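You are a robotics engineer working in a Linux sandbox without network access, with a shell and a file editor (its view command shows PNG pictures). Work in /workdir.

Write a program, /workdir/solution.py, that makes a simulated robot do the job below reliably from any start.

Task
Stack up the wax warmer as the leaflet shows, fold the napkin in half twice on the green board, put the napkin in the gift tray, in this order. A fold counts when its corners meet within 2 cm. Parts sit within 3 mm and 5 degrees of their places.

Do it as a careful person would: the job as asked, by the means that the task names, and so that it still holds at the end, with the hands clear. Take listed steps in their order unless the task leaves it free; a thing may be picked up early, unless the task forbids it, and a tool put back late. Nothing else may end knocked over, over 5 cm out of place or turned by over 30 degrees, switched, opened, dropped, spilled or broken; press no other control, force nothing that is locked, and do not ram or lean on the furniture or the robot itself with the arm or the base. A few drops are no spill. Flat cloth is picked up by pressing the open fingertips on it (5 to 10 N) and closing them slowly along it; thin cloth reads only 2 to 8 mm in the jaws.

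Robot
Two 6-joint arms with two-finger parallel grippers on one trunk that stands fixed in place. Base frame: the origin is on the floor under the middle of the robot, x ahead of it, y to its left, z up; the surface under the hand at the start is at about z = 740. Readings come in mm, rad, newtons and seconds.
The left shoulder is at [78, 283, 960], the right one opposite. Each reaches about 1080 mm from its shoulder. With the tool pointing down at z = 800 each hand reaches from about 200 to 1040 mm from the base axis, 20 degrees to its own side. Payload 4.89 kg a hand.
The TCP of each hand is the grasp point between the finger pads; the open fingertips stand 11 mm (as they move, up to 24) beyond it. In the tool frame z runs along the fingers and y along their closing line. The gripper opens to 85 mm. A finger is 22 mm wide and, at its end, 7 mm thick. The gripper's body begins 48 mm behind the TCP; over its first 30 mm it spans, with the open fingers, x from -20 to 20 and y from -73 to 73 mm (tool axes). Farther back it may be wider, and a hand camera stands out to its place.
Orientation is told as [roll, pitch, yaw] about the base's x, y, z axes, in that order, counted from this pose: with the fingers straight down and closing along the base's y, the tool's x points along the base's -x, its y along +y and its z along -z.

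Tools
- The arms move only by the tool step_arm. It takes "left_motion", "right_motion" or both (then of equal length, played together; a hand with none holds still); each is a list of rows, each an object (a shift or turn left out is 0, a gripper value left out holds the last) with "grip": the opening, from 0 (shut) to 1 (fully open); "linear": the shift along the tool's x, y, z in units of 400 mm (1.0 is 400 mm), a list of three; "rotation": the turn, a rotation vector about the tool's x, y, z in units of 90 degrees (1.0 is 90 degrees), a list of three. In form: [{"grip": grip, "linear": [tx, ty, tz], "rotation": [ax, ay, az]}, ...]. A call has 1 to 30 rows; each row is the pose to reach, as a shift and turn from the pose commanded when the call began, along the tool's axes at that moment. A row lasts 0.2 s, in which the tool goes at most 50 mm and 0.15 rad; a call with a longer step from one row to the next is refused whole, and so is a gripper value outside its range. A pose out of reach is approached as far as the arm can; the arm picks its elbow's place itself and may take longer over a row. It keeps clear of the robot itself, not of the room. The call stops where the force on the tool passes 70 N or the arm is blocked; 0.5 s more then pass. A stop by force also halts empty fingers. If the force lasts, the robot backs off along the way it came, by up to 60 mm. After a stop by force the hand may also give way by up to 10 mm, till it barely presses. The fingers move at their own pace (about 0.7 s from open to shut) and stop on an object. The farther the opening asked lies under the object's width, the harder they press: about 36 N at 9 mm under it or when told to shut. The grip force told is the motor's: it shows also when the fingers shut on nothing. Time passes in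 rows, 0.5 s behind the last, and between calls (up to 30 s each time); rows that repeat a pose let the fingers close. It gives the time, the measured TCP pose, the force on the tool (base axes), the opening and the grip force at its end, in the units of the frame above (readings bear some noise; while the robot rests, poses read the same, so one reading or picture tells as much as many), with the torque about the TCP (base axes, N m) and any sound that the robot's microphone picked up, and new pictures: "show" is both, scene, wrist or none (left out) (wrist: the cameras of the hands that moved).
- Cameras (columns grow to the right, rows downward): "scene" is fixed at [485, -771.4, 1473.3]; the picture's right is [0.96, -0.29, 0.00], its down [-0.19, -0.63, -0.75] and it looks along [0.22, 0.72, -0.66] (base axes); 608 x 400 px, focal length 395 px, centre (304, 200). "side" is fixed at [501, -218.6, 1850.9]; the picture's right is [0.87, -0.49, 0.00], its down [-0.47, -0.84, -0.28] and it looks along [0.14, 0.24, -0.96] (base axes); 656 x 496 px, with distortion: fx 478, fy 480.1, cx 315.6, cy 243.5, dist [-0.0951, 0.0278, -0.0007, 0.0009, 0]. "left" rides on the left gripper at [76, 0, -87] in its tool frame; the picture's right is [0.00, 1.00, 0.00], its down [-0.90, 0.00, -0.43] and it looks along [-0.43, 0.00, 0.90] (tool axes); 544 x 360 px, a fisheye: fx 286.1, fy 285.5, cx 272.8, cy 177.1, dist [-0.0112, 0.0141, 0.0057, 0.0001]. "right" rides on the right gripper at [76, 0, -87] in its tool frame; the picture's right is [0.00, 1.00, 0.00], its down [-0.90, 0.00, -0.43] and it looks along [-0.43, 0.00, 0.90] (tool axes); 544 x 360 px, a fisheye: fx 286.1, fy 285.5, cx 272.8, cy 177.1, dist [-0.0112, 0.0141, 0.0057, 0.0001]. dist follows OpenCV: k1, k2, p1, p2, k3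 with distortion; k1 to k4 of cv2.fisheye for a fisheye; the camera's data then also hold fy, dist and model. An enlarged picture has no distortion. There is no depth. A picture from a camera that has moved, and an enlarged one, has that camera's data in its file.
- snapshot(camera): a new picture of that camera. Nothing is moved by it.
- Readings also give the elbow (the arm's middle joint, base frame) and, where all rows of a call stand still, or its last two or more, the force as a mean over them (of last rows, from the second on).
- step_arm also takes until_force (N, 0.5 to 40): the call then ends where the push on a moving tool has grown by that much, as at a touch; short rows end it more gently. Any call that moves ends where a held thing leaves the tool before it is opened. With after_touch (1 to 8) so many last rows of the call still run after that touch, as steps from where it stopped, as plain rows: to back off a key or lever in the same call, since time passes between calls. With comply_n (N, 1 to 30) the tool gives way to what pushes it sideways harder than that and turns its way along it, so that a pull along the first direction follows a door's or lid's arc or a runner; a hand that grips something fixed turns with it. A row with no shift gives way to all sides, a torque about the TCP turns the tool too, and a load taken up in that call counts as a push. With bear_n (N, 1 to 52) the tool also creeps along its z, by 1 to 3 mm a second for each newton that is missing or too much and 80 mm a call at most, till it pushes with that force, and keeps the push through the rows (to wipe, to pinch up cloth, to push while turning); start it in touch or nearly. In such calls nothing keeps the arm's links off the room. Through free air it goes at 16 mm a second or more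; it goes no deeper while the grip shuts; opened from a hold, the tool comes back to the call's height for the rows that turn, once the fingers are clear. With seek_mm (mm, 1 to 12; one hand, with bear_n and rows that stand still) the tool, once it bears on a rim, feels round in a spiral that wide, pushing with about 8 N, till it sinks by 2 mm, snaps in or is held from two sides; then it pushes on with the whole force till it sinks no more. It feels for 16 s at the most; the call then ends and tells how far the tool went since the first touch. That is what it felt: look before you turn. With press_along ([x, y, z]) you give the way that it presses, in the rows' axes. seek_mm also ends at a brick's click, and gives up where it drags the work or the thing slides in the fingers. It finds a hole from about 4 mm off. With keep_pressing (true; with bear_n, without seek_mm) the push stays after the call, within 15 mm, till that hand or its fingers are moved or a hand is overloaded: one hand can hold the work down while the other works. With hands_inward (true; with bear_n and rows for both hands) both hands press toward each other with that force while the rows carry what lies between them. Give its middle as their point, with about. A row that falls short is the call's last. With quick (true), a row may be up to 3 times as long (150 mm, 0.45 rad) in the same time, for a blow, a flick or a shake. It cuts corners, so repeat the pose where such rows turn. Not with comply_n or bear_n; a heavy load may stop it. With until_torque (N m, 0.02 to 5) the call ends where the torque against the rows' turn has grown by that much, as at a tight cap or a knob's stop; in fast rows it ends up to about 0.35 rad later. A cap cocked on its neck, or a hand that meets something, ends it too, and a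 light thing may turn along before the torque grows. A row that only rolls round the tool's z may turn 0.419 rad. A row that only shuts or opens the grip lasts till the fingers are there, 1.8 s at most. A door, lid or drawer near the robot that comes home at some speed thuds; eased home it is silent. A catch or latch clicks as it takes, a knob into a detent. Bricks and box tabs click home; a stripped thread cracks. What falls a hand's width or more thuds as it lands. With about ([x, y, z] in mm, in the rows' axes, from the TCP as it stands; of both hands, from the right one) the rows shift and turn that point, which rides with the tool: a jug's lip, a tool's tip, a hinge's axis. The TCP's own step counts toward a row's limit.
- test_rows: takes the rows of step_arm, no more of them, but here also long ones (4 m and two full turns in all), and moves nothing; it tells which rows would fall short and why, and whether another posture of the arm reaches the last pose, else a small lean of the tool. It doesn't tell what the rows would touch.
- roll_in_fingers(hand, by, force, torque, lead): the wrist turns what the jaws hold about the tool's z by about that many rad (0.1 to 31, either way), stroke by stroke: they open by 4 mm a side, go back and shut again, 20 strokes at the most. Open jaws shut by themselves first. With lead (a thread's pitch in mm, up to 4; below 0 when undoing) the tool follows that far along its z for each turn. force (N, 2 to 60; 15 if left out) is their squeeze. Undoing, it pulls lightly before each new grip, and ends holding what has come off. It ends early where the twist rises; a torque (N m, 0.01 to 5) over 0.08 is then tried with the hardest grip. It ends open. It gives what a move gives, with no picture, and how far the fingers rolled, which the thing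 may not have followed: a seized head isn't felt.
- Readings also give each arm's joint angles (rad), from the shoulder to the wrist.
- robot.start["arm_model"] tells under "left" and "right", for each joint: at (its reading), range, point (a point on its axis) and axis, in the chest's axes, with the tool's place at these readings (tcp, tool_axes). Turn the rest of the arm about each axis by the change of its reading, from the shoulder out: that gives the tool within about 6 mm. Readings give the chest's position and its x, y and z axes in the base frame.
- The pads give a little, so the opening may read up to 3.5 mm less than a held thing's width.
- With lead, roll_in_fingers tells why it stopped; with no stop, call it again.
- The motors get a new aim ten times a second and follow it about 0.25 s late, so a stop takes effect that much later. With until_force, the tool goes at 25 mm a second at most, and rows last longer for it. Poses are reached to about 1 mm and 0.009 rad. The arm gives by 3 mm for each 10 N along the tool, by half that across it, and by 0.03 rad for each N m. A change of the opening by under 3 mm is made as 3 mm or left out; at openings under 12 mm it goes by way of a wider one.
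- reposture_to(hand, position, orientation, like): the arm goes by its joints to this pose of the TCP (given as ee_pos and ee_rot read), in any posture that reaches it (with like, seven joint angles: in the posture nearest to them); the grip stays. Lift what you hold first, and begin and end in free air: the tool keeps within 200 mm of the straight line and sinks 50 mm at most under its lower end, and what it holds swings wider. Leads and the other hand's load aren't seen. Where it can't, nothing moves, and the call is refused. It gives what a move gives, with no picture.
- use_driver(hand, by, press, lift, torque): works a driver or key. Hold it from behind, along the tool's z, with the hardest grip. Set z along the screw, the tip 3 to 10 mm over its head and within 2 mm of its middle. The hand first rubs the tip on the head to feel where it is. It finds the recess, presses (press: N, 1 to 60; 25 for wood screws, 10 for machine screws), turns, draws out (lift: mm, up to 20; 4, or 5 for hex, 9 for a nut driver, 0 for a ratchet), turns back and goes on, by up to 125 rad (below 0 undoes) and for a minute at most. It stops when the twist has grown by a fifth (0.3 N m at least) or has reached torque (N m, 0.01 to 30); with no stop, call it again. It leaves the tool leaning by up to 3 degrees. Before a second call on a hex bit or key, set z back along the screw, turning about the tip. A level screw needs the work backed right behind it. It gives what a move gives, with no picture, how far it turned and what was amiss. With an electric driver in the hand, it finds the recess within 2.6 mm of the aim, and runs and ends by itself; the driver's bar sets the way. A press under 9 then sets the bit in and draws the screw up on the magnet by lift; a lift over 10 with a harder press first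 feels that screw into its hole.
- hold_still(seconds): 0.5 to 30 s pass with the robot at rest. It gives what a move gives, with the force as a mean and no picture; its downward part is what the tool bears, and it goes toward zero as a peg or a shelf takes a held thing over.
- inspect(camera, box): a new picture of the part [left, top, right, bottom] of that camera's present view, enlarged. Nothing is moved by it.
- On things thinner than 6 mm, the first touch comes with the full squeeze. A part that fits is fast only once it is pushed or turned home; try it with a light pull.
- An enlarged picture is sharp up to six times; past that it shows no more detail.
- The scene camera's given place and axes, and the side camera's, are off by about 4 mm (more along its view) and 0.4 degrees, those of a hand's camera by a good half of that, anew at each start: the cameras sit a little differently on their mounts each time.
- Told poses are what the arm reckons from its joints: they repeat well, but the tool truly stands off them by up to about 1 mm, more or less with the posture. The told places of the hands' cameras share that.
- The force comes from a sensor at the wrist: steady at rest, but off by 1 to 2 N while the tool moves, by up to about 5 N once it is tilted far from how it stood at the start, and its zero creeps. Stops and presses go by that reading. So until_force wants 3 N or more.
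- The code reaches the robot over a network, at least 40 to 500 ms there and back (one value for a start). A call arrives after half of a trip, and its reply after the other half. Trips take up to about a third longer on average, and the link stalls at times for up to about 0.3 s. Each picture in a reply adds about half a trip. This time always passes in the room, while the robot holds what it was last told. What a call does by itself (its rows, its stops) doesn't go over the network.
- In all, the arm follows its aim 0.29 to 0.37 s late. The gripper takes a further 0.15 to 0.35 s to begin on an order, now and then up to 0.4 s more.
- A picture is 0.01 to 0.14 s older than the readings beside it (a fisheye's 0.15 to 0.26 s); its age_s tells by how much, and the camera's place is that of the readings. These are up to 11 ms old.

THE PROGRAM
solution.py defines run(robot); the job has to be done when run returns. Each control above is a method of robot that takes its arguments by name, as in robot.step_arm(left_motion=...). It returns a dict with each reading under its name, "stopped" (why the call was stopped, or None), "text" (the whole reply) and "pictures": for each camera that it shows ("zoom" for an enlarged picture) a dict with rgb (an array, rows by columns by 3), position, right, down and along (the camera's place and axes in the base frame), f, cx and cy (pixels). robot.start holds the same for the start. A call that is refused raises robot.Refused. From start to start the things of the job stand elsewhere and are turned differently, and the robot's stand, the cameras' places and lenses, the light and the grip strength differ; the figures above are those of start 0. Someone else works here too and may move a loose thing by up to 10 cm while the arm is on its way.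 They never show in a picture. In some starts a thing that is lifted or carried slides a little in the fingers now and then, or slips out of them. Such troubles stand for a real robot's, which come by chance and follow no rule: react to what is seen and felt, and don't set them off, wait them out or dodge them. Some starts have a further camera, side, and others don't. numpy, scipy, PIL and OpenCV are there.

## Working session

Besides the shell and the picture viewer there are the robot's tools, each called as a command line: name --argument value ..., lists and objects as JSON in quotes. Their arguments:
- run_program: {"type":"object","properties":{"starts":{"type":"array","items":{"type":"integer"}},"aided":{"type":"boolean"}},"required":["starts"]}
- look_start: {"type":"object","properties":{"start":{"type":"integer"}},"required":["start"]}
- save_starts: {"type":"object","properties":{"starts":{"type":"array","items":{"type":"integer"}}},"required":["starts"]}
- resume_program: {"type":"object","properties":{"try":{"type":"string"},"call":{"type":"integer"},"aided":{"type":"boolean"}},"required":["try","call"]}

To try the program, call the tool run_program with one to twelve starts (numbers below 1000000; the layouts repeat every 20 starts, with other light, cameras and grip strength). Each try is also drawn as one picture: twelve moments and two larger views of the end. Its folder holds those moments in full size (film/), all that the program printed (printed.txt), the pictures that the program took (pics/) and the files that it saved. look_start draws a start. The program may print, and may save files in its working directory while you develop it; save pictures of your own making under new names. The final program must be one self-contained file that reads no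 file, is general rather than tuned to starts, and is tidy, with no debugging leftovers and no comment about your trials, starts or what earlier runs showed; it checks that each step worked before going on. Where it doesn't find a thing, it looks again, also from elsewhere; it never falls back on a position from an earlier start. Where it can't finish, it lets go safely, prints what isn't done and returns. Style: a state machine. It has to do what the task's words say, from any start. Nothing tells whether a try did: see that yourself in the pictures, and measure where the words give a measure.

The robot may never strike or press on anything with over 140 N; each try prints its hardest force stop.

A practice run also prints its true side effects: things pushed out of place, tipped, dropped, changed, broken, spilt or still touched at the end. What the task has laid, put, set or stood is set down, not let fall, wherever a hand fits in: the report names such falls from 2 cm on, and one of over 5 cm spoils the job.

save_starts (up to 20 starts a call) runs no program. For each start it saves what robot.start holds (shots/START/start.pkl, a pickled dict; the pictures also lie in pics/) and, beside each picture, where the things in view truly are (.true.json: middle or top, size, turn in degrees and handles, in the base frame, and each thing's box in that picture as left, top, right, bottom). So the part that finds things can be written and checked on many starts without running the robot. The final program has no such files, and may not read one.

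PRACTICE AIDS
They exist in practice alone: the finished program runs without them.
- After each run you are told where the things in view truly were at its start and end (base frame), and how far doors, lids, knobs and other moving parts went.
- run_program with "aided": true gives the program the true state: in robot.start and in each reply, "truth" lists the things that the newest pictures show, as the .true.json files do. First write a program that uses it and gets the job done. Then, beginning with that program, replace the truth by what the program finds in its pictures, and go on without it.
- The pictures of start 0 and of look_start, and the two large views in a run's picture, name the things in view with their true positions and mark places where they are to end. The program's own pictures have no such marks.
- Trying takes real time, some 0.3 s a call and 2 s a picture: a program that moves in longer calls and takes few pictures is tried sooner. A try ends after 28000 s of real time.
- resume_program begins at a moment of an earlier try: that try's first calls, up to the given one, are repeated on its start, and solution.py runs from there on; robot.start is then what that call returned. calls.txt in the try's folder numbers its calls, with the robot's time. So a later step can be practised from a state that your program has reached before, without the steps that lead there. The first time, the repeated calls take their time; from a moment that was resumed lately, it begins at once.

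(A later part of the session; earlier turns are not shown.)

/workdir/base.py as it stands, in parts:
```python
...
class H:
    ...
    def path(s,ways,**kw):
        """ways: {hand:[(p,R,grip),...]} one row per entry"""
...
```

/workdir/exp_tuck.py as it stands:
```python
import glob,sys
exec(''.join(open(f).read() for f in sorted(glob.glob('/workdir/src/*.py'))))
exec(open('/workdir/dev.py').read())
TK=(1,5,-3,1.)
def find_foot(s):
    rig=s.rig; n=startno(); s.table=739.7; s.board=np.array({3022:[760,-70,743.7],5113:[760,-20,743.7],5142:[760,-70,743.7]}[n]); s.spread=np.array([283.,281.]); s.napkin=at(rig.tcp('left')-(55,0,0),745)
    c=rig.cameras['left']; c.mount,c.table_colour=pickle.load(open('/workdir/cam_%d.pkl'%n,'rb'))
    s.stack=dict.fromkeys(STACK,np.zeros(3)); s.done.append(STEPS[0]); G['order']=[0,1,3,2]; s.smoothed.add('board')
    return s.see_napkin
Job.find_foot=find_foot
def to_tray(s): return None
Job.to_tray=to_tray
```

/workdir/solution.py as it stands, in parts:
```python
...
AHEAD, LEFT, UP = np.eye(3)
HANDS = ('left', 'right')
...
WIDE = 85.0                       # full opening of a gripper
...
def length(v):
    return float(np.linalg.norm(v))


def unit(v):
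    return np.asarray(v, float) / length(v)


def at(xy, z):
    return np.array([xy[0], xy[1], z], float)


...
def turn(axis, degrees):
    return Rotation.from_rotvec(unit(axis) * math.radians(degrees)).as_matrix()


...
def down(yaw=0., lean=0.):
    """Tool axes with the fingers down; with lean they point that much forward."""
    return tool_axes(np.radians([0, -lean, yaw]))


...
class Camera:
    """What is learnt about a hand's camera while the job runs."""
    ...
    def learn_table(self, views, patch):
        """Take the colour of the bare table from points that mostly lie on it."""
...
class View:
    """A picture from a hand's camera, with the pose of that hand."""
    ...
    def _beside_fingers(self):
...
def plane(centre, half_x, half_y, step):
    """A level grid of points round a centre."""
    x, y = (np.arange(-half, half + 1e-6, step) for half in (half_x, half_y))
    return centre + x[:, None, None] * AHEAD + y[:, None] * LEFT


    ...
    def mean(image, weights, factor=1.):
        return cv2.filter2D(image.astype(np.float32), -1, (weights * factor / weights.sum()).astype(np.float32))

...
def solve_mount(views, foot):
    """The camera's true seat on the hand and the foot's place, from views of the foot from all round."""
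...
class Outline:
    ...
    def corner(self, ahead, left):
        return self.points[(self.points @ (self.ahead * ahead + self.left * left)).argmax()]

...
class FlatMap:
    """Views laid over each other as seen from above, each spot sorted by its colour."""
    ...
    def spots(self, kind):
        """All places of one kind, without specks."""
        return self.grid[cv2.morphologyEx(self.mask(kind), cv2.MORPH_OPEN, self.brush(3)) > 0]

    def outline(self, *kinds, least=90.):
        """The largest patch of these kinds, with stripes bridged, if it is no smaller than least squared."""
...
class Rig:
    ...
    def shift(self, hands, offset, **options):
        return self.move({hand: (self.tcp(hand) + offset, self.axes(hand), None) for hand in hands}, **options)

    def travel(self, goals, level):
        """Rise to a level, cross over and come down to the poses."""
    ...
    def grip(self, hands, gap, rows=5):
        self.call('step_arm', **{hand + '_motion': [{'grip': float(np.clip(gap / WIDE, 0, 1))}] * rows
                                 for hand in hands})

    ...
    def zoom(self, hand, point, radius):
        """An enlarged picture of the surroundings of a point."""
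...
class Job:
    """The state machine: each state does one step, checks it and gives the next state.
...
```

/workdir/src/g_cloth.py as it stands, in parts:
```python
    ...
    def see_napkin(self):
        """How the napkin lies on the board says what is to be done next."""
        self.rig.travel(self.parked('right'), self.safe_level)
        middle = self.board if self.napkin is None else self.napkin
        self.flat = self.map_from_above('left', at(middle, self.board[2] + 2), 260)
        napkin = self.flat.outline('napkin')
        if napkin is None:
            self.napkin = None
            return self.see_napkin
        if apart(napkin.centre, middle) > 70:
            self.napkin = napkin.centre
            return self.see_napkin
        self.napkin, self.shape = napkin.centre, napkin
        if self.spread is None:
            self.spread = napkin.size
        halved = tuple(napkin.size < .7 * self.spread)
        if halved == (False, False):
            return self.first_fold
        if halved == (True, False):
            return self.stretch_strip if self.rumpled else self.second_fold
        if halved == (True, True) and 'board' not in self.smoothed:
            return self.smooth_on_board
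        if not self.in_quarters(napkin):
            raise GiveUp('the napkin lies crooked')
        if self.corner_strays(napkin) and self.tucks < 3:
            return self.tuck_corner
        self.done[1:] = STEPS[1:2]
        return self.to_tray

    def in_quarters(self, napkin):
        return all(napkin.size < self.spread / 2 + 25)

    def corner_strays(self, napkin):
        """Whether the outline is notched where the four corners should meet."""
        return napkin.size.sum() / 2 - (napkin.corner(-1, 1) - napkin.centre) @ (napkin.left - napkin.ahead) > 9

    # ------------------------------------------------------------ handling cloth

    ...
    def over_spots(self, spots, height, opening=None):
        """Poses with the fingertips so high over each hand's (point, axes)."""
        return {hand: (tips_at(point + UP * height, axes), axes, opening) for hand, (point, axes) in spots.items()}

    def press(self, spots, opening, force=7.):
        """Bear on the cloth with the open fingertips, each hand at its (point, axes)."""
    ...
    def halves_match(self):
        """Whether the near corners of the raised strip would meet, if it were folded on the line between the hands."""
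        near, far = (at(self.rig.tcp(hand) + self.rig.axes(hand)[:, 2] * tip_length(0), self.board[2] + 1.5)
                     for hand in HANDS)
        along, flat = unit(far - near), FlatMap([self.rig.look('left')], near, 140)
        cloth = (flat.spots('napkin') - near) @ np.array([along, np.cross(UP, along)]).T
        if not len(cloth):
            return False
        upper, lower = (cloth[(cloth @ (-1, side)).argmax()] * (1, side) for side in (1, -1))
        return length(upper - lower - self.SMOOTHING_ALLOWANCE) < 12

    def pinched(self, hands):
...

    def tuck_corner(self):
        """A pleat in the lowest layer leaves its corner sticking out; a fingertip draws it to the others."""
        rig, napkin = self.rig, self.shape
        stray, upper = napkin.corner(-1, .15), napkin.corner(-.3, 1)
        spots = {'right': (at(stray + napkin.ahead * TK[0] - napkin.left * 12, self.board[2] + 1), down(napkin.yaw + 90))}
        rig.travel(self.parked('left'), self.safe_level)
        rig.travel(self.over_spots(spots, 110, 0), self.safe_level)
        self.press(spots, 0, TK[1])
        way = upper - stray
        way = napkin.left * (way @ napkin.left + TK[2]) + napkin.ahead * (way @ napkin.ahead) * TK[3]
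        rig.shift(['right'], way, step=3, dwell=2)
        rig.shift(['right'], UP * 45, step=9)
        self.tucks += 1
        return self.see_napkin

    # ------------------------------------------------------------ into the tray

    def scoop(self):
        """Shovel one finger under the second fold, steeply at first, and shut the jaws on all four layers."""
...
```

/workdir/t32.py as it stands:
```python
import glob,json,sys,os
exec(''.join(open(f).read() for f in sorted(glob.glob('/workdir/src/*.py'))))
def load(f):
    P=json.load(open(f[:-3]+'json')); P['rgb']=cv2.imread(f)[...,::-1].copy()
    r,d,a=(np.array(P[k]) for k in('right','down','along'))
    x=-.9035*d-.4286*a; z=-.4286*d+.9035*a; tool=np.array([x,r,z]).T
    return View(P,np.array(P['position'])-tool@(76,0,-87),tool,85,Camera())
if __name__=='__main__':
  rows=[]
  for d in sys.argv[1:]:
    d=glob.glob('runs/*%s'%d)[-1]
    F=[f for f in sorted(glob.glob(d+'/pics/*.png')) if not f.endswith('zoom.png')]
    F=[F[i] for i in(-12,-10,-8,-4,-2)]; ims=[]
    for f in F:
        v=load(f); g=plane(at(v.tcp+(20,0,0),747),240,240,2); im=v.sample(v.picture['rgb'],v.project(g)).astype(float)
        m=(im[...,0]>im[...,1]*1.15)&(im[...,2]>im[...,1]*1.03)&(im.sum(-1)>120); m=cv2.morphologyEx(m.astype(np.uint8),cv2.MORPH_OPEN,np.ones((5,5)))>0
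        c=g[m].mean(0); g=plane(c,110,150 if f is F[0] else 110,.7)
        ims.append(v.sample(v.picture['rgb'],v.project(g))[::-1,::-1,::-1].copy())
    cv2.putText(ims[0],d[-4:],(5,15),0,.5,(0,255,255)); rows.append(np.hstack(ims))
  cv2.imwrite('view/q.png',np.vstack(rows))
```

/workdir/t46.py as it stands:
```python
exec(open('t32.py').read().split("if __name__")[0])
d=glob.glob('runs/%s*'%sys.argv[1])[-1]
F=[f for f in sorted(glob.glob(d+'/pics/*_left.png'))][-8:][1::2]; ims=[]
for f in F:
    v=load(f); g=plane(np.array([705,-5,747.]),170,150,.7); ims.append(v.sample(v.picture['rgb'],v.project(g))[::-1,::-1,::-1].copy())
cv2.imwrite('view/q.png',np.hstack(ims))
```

View /workdir/view/q.png

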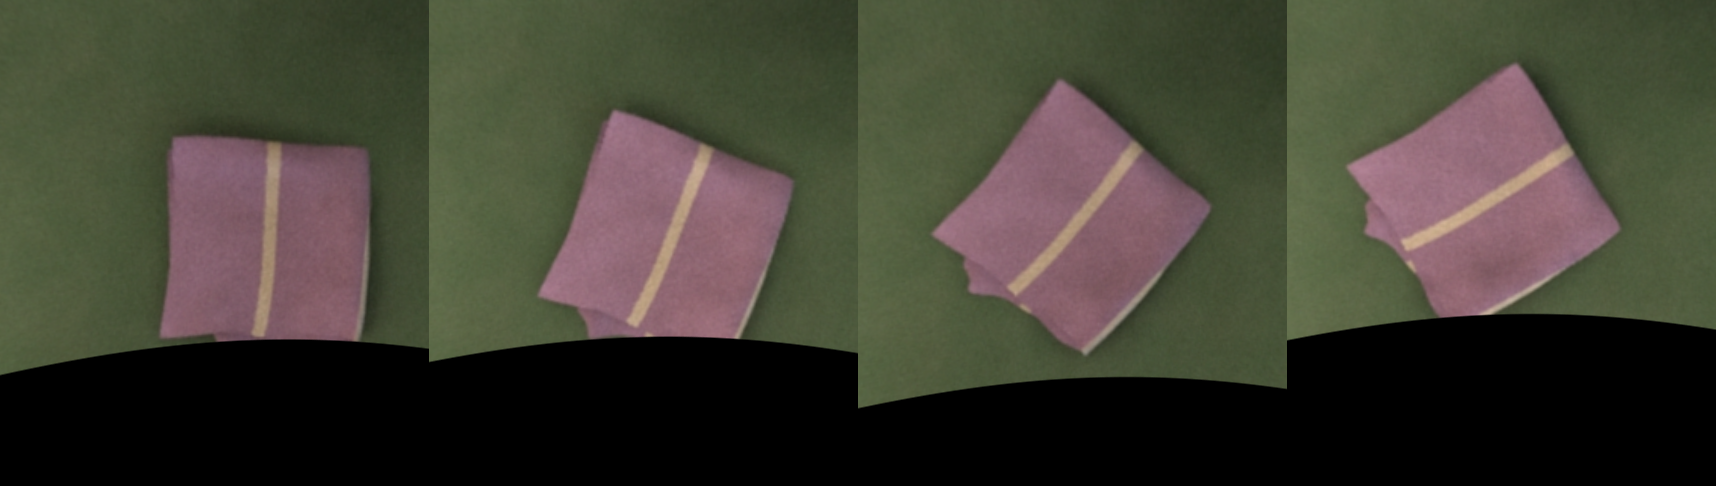

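```bash
cd /workdir; python3 - <<'E'
import re
p='/workdir/src/g_cloth.py'; s=open(p).read()
a=s.index('    def tuck_corner'); b=s.index('    # ------------------------------------------------------------ into the tray')
s=s[:a]+'''    def tuck_corner(self):
        """A pleat in the lowest layer leaves its corner astray: hold the fold lightly and draw that corner in."""
        rig, napkin, level = self.rig, self.shape, self.board[2]
        stray, upper, fold = napkin.corner(-1, .15), napkin.corner(-.3, 1), napkin.corner(-1, -1)
        holder = {'right': (at(fold + napkin.ahead * 22 + napkin.left * 7, level + 6),
                            turn(napkin.ahead, 45) @ down(napkin.yaw))}
        drawer = {'left': (at(stray - napkin.ahead * 2 - napkin.left * 9, level + 1), down(napkin.yaw))}
        rig.travel(self.over_spots({**holder, **drawer}, 110, 0), self.safe_level)
        self.press(holder, 0, 3)
        self.press(drawer, 0, 8)
        way = upper - stray
        rig.shift(['left'], way - napkin.ahead * (way @ napkin.ahead) / 2, step=3, dwell=2)
        rig.shift(HANDS, UP * 45, step=9)
        rig.grip(HANDS, WIDE)
        self.tucks += 1
        return self.see_napkin

'''+s[b:]
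s=s.replace("self.tucks < 3","self.tucks < 2")
open(p,'w').write(s)
E
cp exp_tuck.py solution.py
cat > t47.py <<'E'
exec(open('t32.py').read().split("if __name__")[0])
np.set_printoptions(precision=1,suppress=True,linewidth=200)
for d in sorted(glob.glob('runs/12[56]_*')):
    F=[f for f in sorted(glob.glob(d+'/pics/*.png')) if not f.endswith('zoom.png')]
    c=Camera(); V=[load(f) for f in [f for f in F if 'left' in f and int(os.path.basename(f).split('_')[0])>0][:6]]
    for v in V: v.camera=c
    c.learn_table(V,plane(at((730,370),740),180,180,6))
    v=load(F[-11]); v.camera=c; v.gap=4; v.free=v._beside_fingers()
    near=at(v.tcp+v.tool[:,2]*24,745.5); along=unit(at(v.tool[:,2],0))
    cloth=(FlatMap([v],near,140).spots('napkin')-near)@np.array([along,np.cross(UP,along)]).T
    e=lambda a,b:np.mean([cloth[np.abs(cloth[:,1]+y)<2][:,0].min() for y in range(a,b+1,2)])
    print(d[-4:],np.array([e(a,b)-e(75,95) for a,b in((12,16),(14,24),(18,22),(20,30))]),np.array([e(a,b)-e(34,38) for a,b in((12,16),(14,24))]))
E
python3 t47.py
```

```text
4000 [15.2 11.7 10.8  8.8] [9.5 6. ]
4001 [14.2 11.7 11.2  8.9] [8.6 6.1]
4003 [13.5 10.9 10.3  8.7] [7.2 4.5]
4004 [10.9  8.1  7.6  5.5] [7.4 4.6]
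4005 [12.   9.   8.4  6.9] [7.4 4.4]
4006 [12.3  9.8  9.3  7.5] [7.3 4.8]
4007 [12.3  9.4  8.6  7.2] [7.3 4.4]
4008 [12.   9.4  8.8  7.2] [6.9 4.3]
4009 [14.  11.8 11.3  9.8] [7.  4.8]
4010 [11.8  9.1  8.4  7. ] [6.8 4.1]
4011 [17.2 13.9 13.2 10.8] [9.6 6.2]
4022 [12.6 10.3 10.   8.2] [7.4 5.1]
5112 [16.7 13.9 13.4 11.3] [8.4 5.6]
5113 [20.2 16.6 15.9 12.1] [13.9 10.2]
5114 [10.4  8.6  8.1  7. ] [5.3 3.6]
5115 [16.2 11.7 10.6  7.9] [11.3  6.8]
5116 [15.5 11.4 10.4  8.2] [10.2  6.2]
5117 [10.5  8.6  8.1  6.8] [5.8 4. ]
5118 [14.  11.1 10.4  8.6] [8.1 5.1]
5119 [14.5 12.  11.3 10. ] [7.3 4.8]
5120 [12.7  9.4  8.7  6.8] [8.5 5.2]
5127 [12.2 10.   9.5  7.9] [6.9 4.7]
5142 [29.5 23.  21.5 15.5] [21.8 15.4]
5151 [13.6 11.7 11.2  9.7] [6.5 4.6]
```

resume_program --try "126_start5113" --call 302 --aided true

```text
start 5113: the program ran to its end; ended at 692 s after 58 calls; force stops 0; side effects: none; picture: runs/128_start5113/film.png
truly, at the start (base frame, mm): warmer foot middle [763.0, 259.0, 750.0], turned -79.0 degrees; tealight cup middle [645.0, 275.0, 749.0], turned 24.0 degrees; tealight middle [970.0, 331.0, 756.0], turned 123.0 degrees; warmer sleeve middle [681.0, 406.0, 775.0], turned -102.0 degrees; copper collar middle [864.0, 216.0, 749.0], turned -91.0 degrees; melting dish middle [862.0, 313.0, 750.0], turned 92.0 degrees; wax tart middle [861.0, 447.0, 748.0], turned 42.0 degrees; pierced dome middle [955.0, 425.0, 760.0], turned 161.0 degrees; napkin middle [736.0, -41.0, 744.0], its own corners [[593.0, 108.0, 745.0], [587.0, -173.0, 745.0], [870.0, -185.0, 745.0], [876.0, 97.0, 745.0]], 100% lying open; green board top [760.0, -20.0, 744.0], turned -90.0 degrees; gift tray top [707.0, -343.0, 745.0], turned -87.0 degrees;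 wax tablet middle [755.0, 720.0, 789.0], turned -82.0 degrees; gift tray middle [707.0, -343.0, 751.0], turned -87.0 degrees; folded class t-shirt middle [802.0, 727.0, 771.0], turned -89.0 degrees; folded class t-shirt middle [794.0, 719.0, 750.0], turned -91.0 degrees
truly, at the end (base frame, mm): warmer foot middle [763.0, 258.0, 750.0], turned -79.0 degrees; warmer sleeve middle [763.0, 258.0, 789.0], turned -102.0 degrees; copper collar middle [763.0, 258.0, 826.0], turned -112.0 degrees; melting dish middle [763.0, 258.0, 839.0], turned 102.0 degrees; pierced dome middle [763.0, 258.0, 863.0], turned 164.0 degrees; napkin middle [696.0, -15.0, 747.0], its own corners [[676.0, 81.0, 746.0], [659.0, 54.0, 745.0], [683.0, 76.0, 745.0], [688.0, 78.0, 745.0]], 29% lying open; green board top [760.0, -20.0, 744.0], turned -90.0 degrees; gift tray top [707.0, -343.0, 745.0], turned -87.0 degrees; gift tray middle [707.0, -343.0, 751.0], turned -87.0 degrees
Done: stack the wax warmer
Done: fold the napkin twice
NOT DONE: put the napkin in the gift tray
```

```bash
cd /workdir; cp sol_ctx15.py solution.py; cut -c1-130 runs/128_start5113/log.txt; sed -i 's/\[1::2\]/[0::2]/' t46.py; python3 t46.py 128_
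```

```text
see_napkin #0 t583 c0
   outline napkin (700.4,-45.0,745.7) (158.4,143.9) -2.39
REL see (-2,-52) (8,-1) (4,-5) max 52 @31
tuck_corner #0 t591 c7
see_napkin #1 t627 c23
   outline napkin (696.6,-26.7,745.7) (160.1,143.8) -18.28
REL see (-14,-38) (8,-4) (3,-8) max 40 @64
tuck_corner #1 t640 c32
see_napkin #2 t671 c46
   outline napkin (696.7,-14.2,745.7) (161.4,143.8) -33.94
REL see (-17,-27) (12,-3) (7,-5) max 38 @81
END ['stack the wax warmer', 'fold the napkin twice'] 691.90 cpu 1.86
```

```bash
cd /workdir; rm -rf src_tuck; mv src src_tuck; cp -r src_ctx15 src; python3 - <<'E'
p='/workdir/src/g_cloth.py'; s=open(p).read()
s=s.replace('''        return all(napkin.size < self.spread / 2 + 25)
''','''        return all(napkin.size < self.spread / 2 + 25)

    def corners_meet(self, napkin):
        """A corner that strays from the others leaves a notch in the outline."""
        notch = napkin.size.sum() / 2 - (napkin.corner(-1, 1) - napkin.centre) @ (napkin.left - napkin.ahead)
        return self.in_quarters(napkin) and notch < 9
''')
s=s.replace('''        if not self.in_quarters(napkin):
            del self.done[1]''','''        if not self.corners_meet(napkin):
            del self.done[1]''')
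s=s.replace('''        """Whether the near corners of the raised strip would meet, if it were folded on the line between the hands."""
''','''        """Whether the near corners of the raised strip would meet, if it were folded on the line between the hands.

        A dent in the near edge beside the fingers tells of a loose pleat, which would shorten the lowest layer.
        """
''')
s=s.replace('''        return length(upper - lower - self.SMOOTHING_ALLOWANCE) < 12
''','''        inner, outer = (np.mean([cloth[np.abs(cloth[:, 1] + lane) < 2, 0].min(initial=140) for lane in lanes])
                        for lanes in (range(14, 25, 2), range(34, 39, 2)))
        return length(upper - lower - self.SMOOTHING_ALLOWANCE) < 12 and inner - outer < 8.5
''')
open(p,'w').write(s)
E
cat src/*.py > solution.py; awk 'length>120{print FILENAME": "FNR}' solution.py
cat > t48.py <<'E'
exec(open('t32.py').read().split("if __name__")[0])
import types
feet={0:(702,433),1:(736,329),2:(743,181),11:(735,266),12:(753,316),13:(763,259),15:(762,337),16:(668,347)}
for d in sorted(glob.glob('runs/12[56]_*'))+sorted(glob.glob('runs/116_*')):
    F=[f for f in sorted(glob.glob(d+'/pics/*.png')) if not f.endswith('zoom.png') and not os.path.basename(f).startswith('000')]
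    R=[load(f) for f in F if 'right' in f]; c=Camera()
    for v in R: v.camera=c
    c.learn_table(R[:2],plane(at(R[0].tcp+(265,170,0),740),35,150,4))
    o=FlatMap(R[-2:],at(R[-2].tcp+(40,0,0),750),260).outline('napkin')
    j=types.SimpleNamespace(spread=np.array([283,281]),in_quarters=lambda n:True)
    out=[d[-4:],'notch %.1f'%(o.size.sum()/2-(o.corner(-1,1)-o.centre)@(o.left-o.ahead)),Job.corners_meet(j,o)]
    n=int(d[-4:])%20
    if n in feet and '116_' not in d and d[-4:] not in('5120','5151','4022'):
        c=Camera(); V=[]
        for f,yaw in zip(sorted(glob.glob(d+'/pics/*zoom.png'))[:4],(0,-80,80,0)):
            P=load(f).picture; tool=down(yaw); V.append(View(P,np.array(P['position'])-tool@(76,0,-87),tool,85,c))
        c.mount,_,mis=solve_mount(V,at(feet[n],740)); V=[load(f) for f in F[:6]]
        for v in V: v.camera=c
        c.learn_table(V,plane(at((730,370),740),180,180,6))
        v=load(F[-11]); v=View(v.picture,v.tcp,v.tool,4,c)
        rig=types.SimpleNamespace(tcp=lambda h:v.tcp+(h=='right')*120*unit(at(v.tool[:,2],0)),axes=lambda h:v.tool,look=lambda h:v)
        j=types.SimpleNamespace(rig=rig,board=np.array([0,0,744.]),SMOOTHING_ALLOWANCE=Job.SMOOTHING_ALLOWANCE); L={}
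        def tr(fr,ev,arg):
            if fr.f_code.co_name!='halves_match': return None
            def t2(fr,ev,arg):
                if ev=='return': L.update(fr.f_locals)
                return t2
            return t2
        sys.settrace(tr); r=Job.halves_match(j); sys.settrace(None); out+=['mis %.1f dent %.1f'%(mis,L['inner']-L['outer']),r]
    print(*out)
E
python3 t48.py
```

```text
4000 notch 1.6 True mis 1.3 dent 5.6 False
4001 notch 3.4 True mis 0.5 dent 6.3 True
4003 notch 1.3 True
4004 notch 2.8 True
4005 notch 3.9 True
4006 notch 3.6 True
4007 notch 1.2 True
4008 notch 3.0 True
4009 notch 2.7 True
4010 notch 1.3 True
4011 notch 2.2 True mis 1.9 dent 5.8 True
4022 notch 2.4 True
5112 notch 1.3 True mis 2.9 dent 5.9 True
5113 notch 18.8 False mis 2.1 dent 10.8 False
5114 notch 2.3 True
5115 notch 2.0 True mis 2.5 dent 6.6 False
5116 notch 3.0 True mis 1.7 dent 8.3 False
5117 notch 2.5 True
5118 notch 3.5 True
5119 notch 3.8 True
5120 notch 2.0 True
5127 notch 2.2 True
5142 notch 18.7 False mis 2.4 dent 15.4 False
5151 notch 3.1 True
3014 notch 4.0 True
3015 notch 1.4 True
3016 notch 2.3 True
3017 notch 2.4 True
3018 notch 2.6 True
3019 notch 3.0 True
3020 notch 0.8 True
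3021 notch 2.7 True
3022 notch 20.3 False
3023 notch 2.0 True
3024 notch 2.9 True
3025 notch 3.1 True
```

```bash
cd /workdir; sed -i 's/inner - outer < 8.5/inner - outer < 9.5/' src/g_cloth.py; cat src/*.py > solution.py; cp solution.py sol_final.py; python3 -c "import solution"; diff sol_ctx15.py solution.py
```

```text
951a952,956
>     def corners_meet(self, napkin):
>         """A corner that strays from the others leaves a notch in the outline."""
>         notch = napkin.size.sum() / 2 - (napkin.corner(-1, 1) - napkin.centre) @ (napkin.left - napkin.ahead)
>         return self.in_quarters(napkin) and notch < 9
> 
991c996,999
<         """Whether the near corners of the raised strip would meet, if it were folded on the line between the hands."""
---
>         """Whether the near corners of the raised strip would meet, if it were folded on the line between the hands.
> 
>         A dent in the near edge beside the fingers tells of a loose pleat, which would shorten the lowest layer.
>         """
999c1007,1009
<         return length(upper - lower - self.SMOOTHING_ALLOWANCE) < 12
---
>         inner, outer = (np.mean([cloth[np.abs(cloth[:, 1] + lane) < 2, 0].min(initial=140) for lane in lanes])
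>                         for lanes in (range(14, 25, 2), range(34, 39, 2)))
>         return length(upper - lower - self.SMOOTHING_ALLOWANCE) < 12 and inner - outer < 9.5
1185c1195
<         if not self.in_quarters(napkin):
---
>         if not self.corners_meet(napkin):
```

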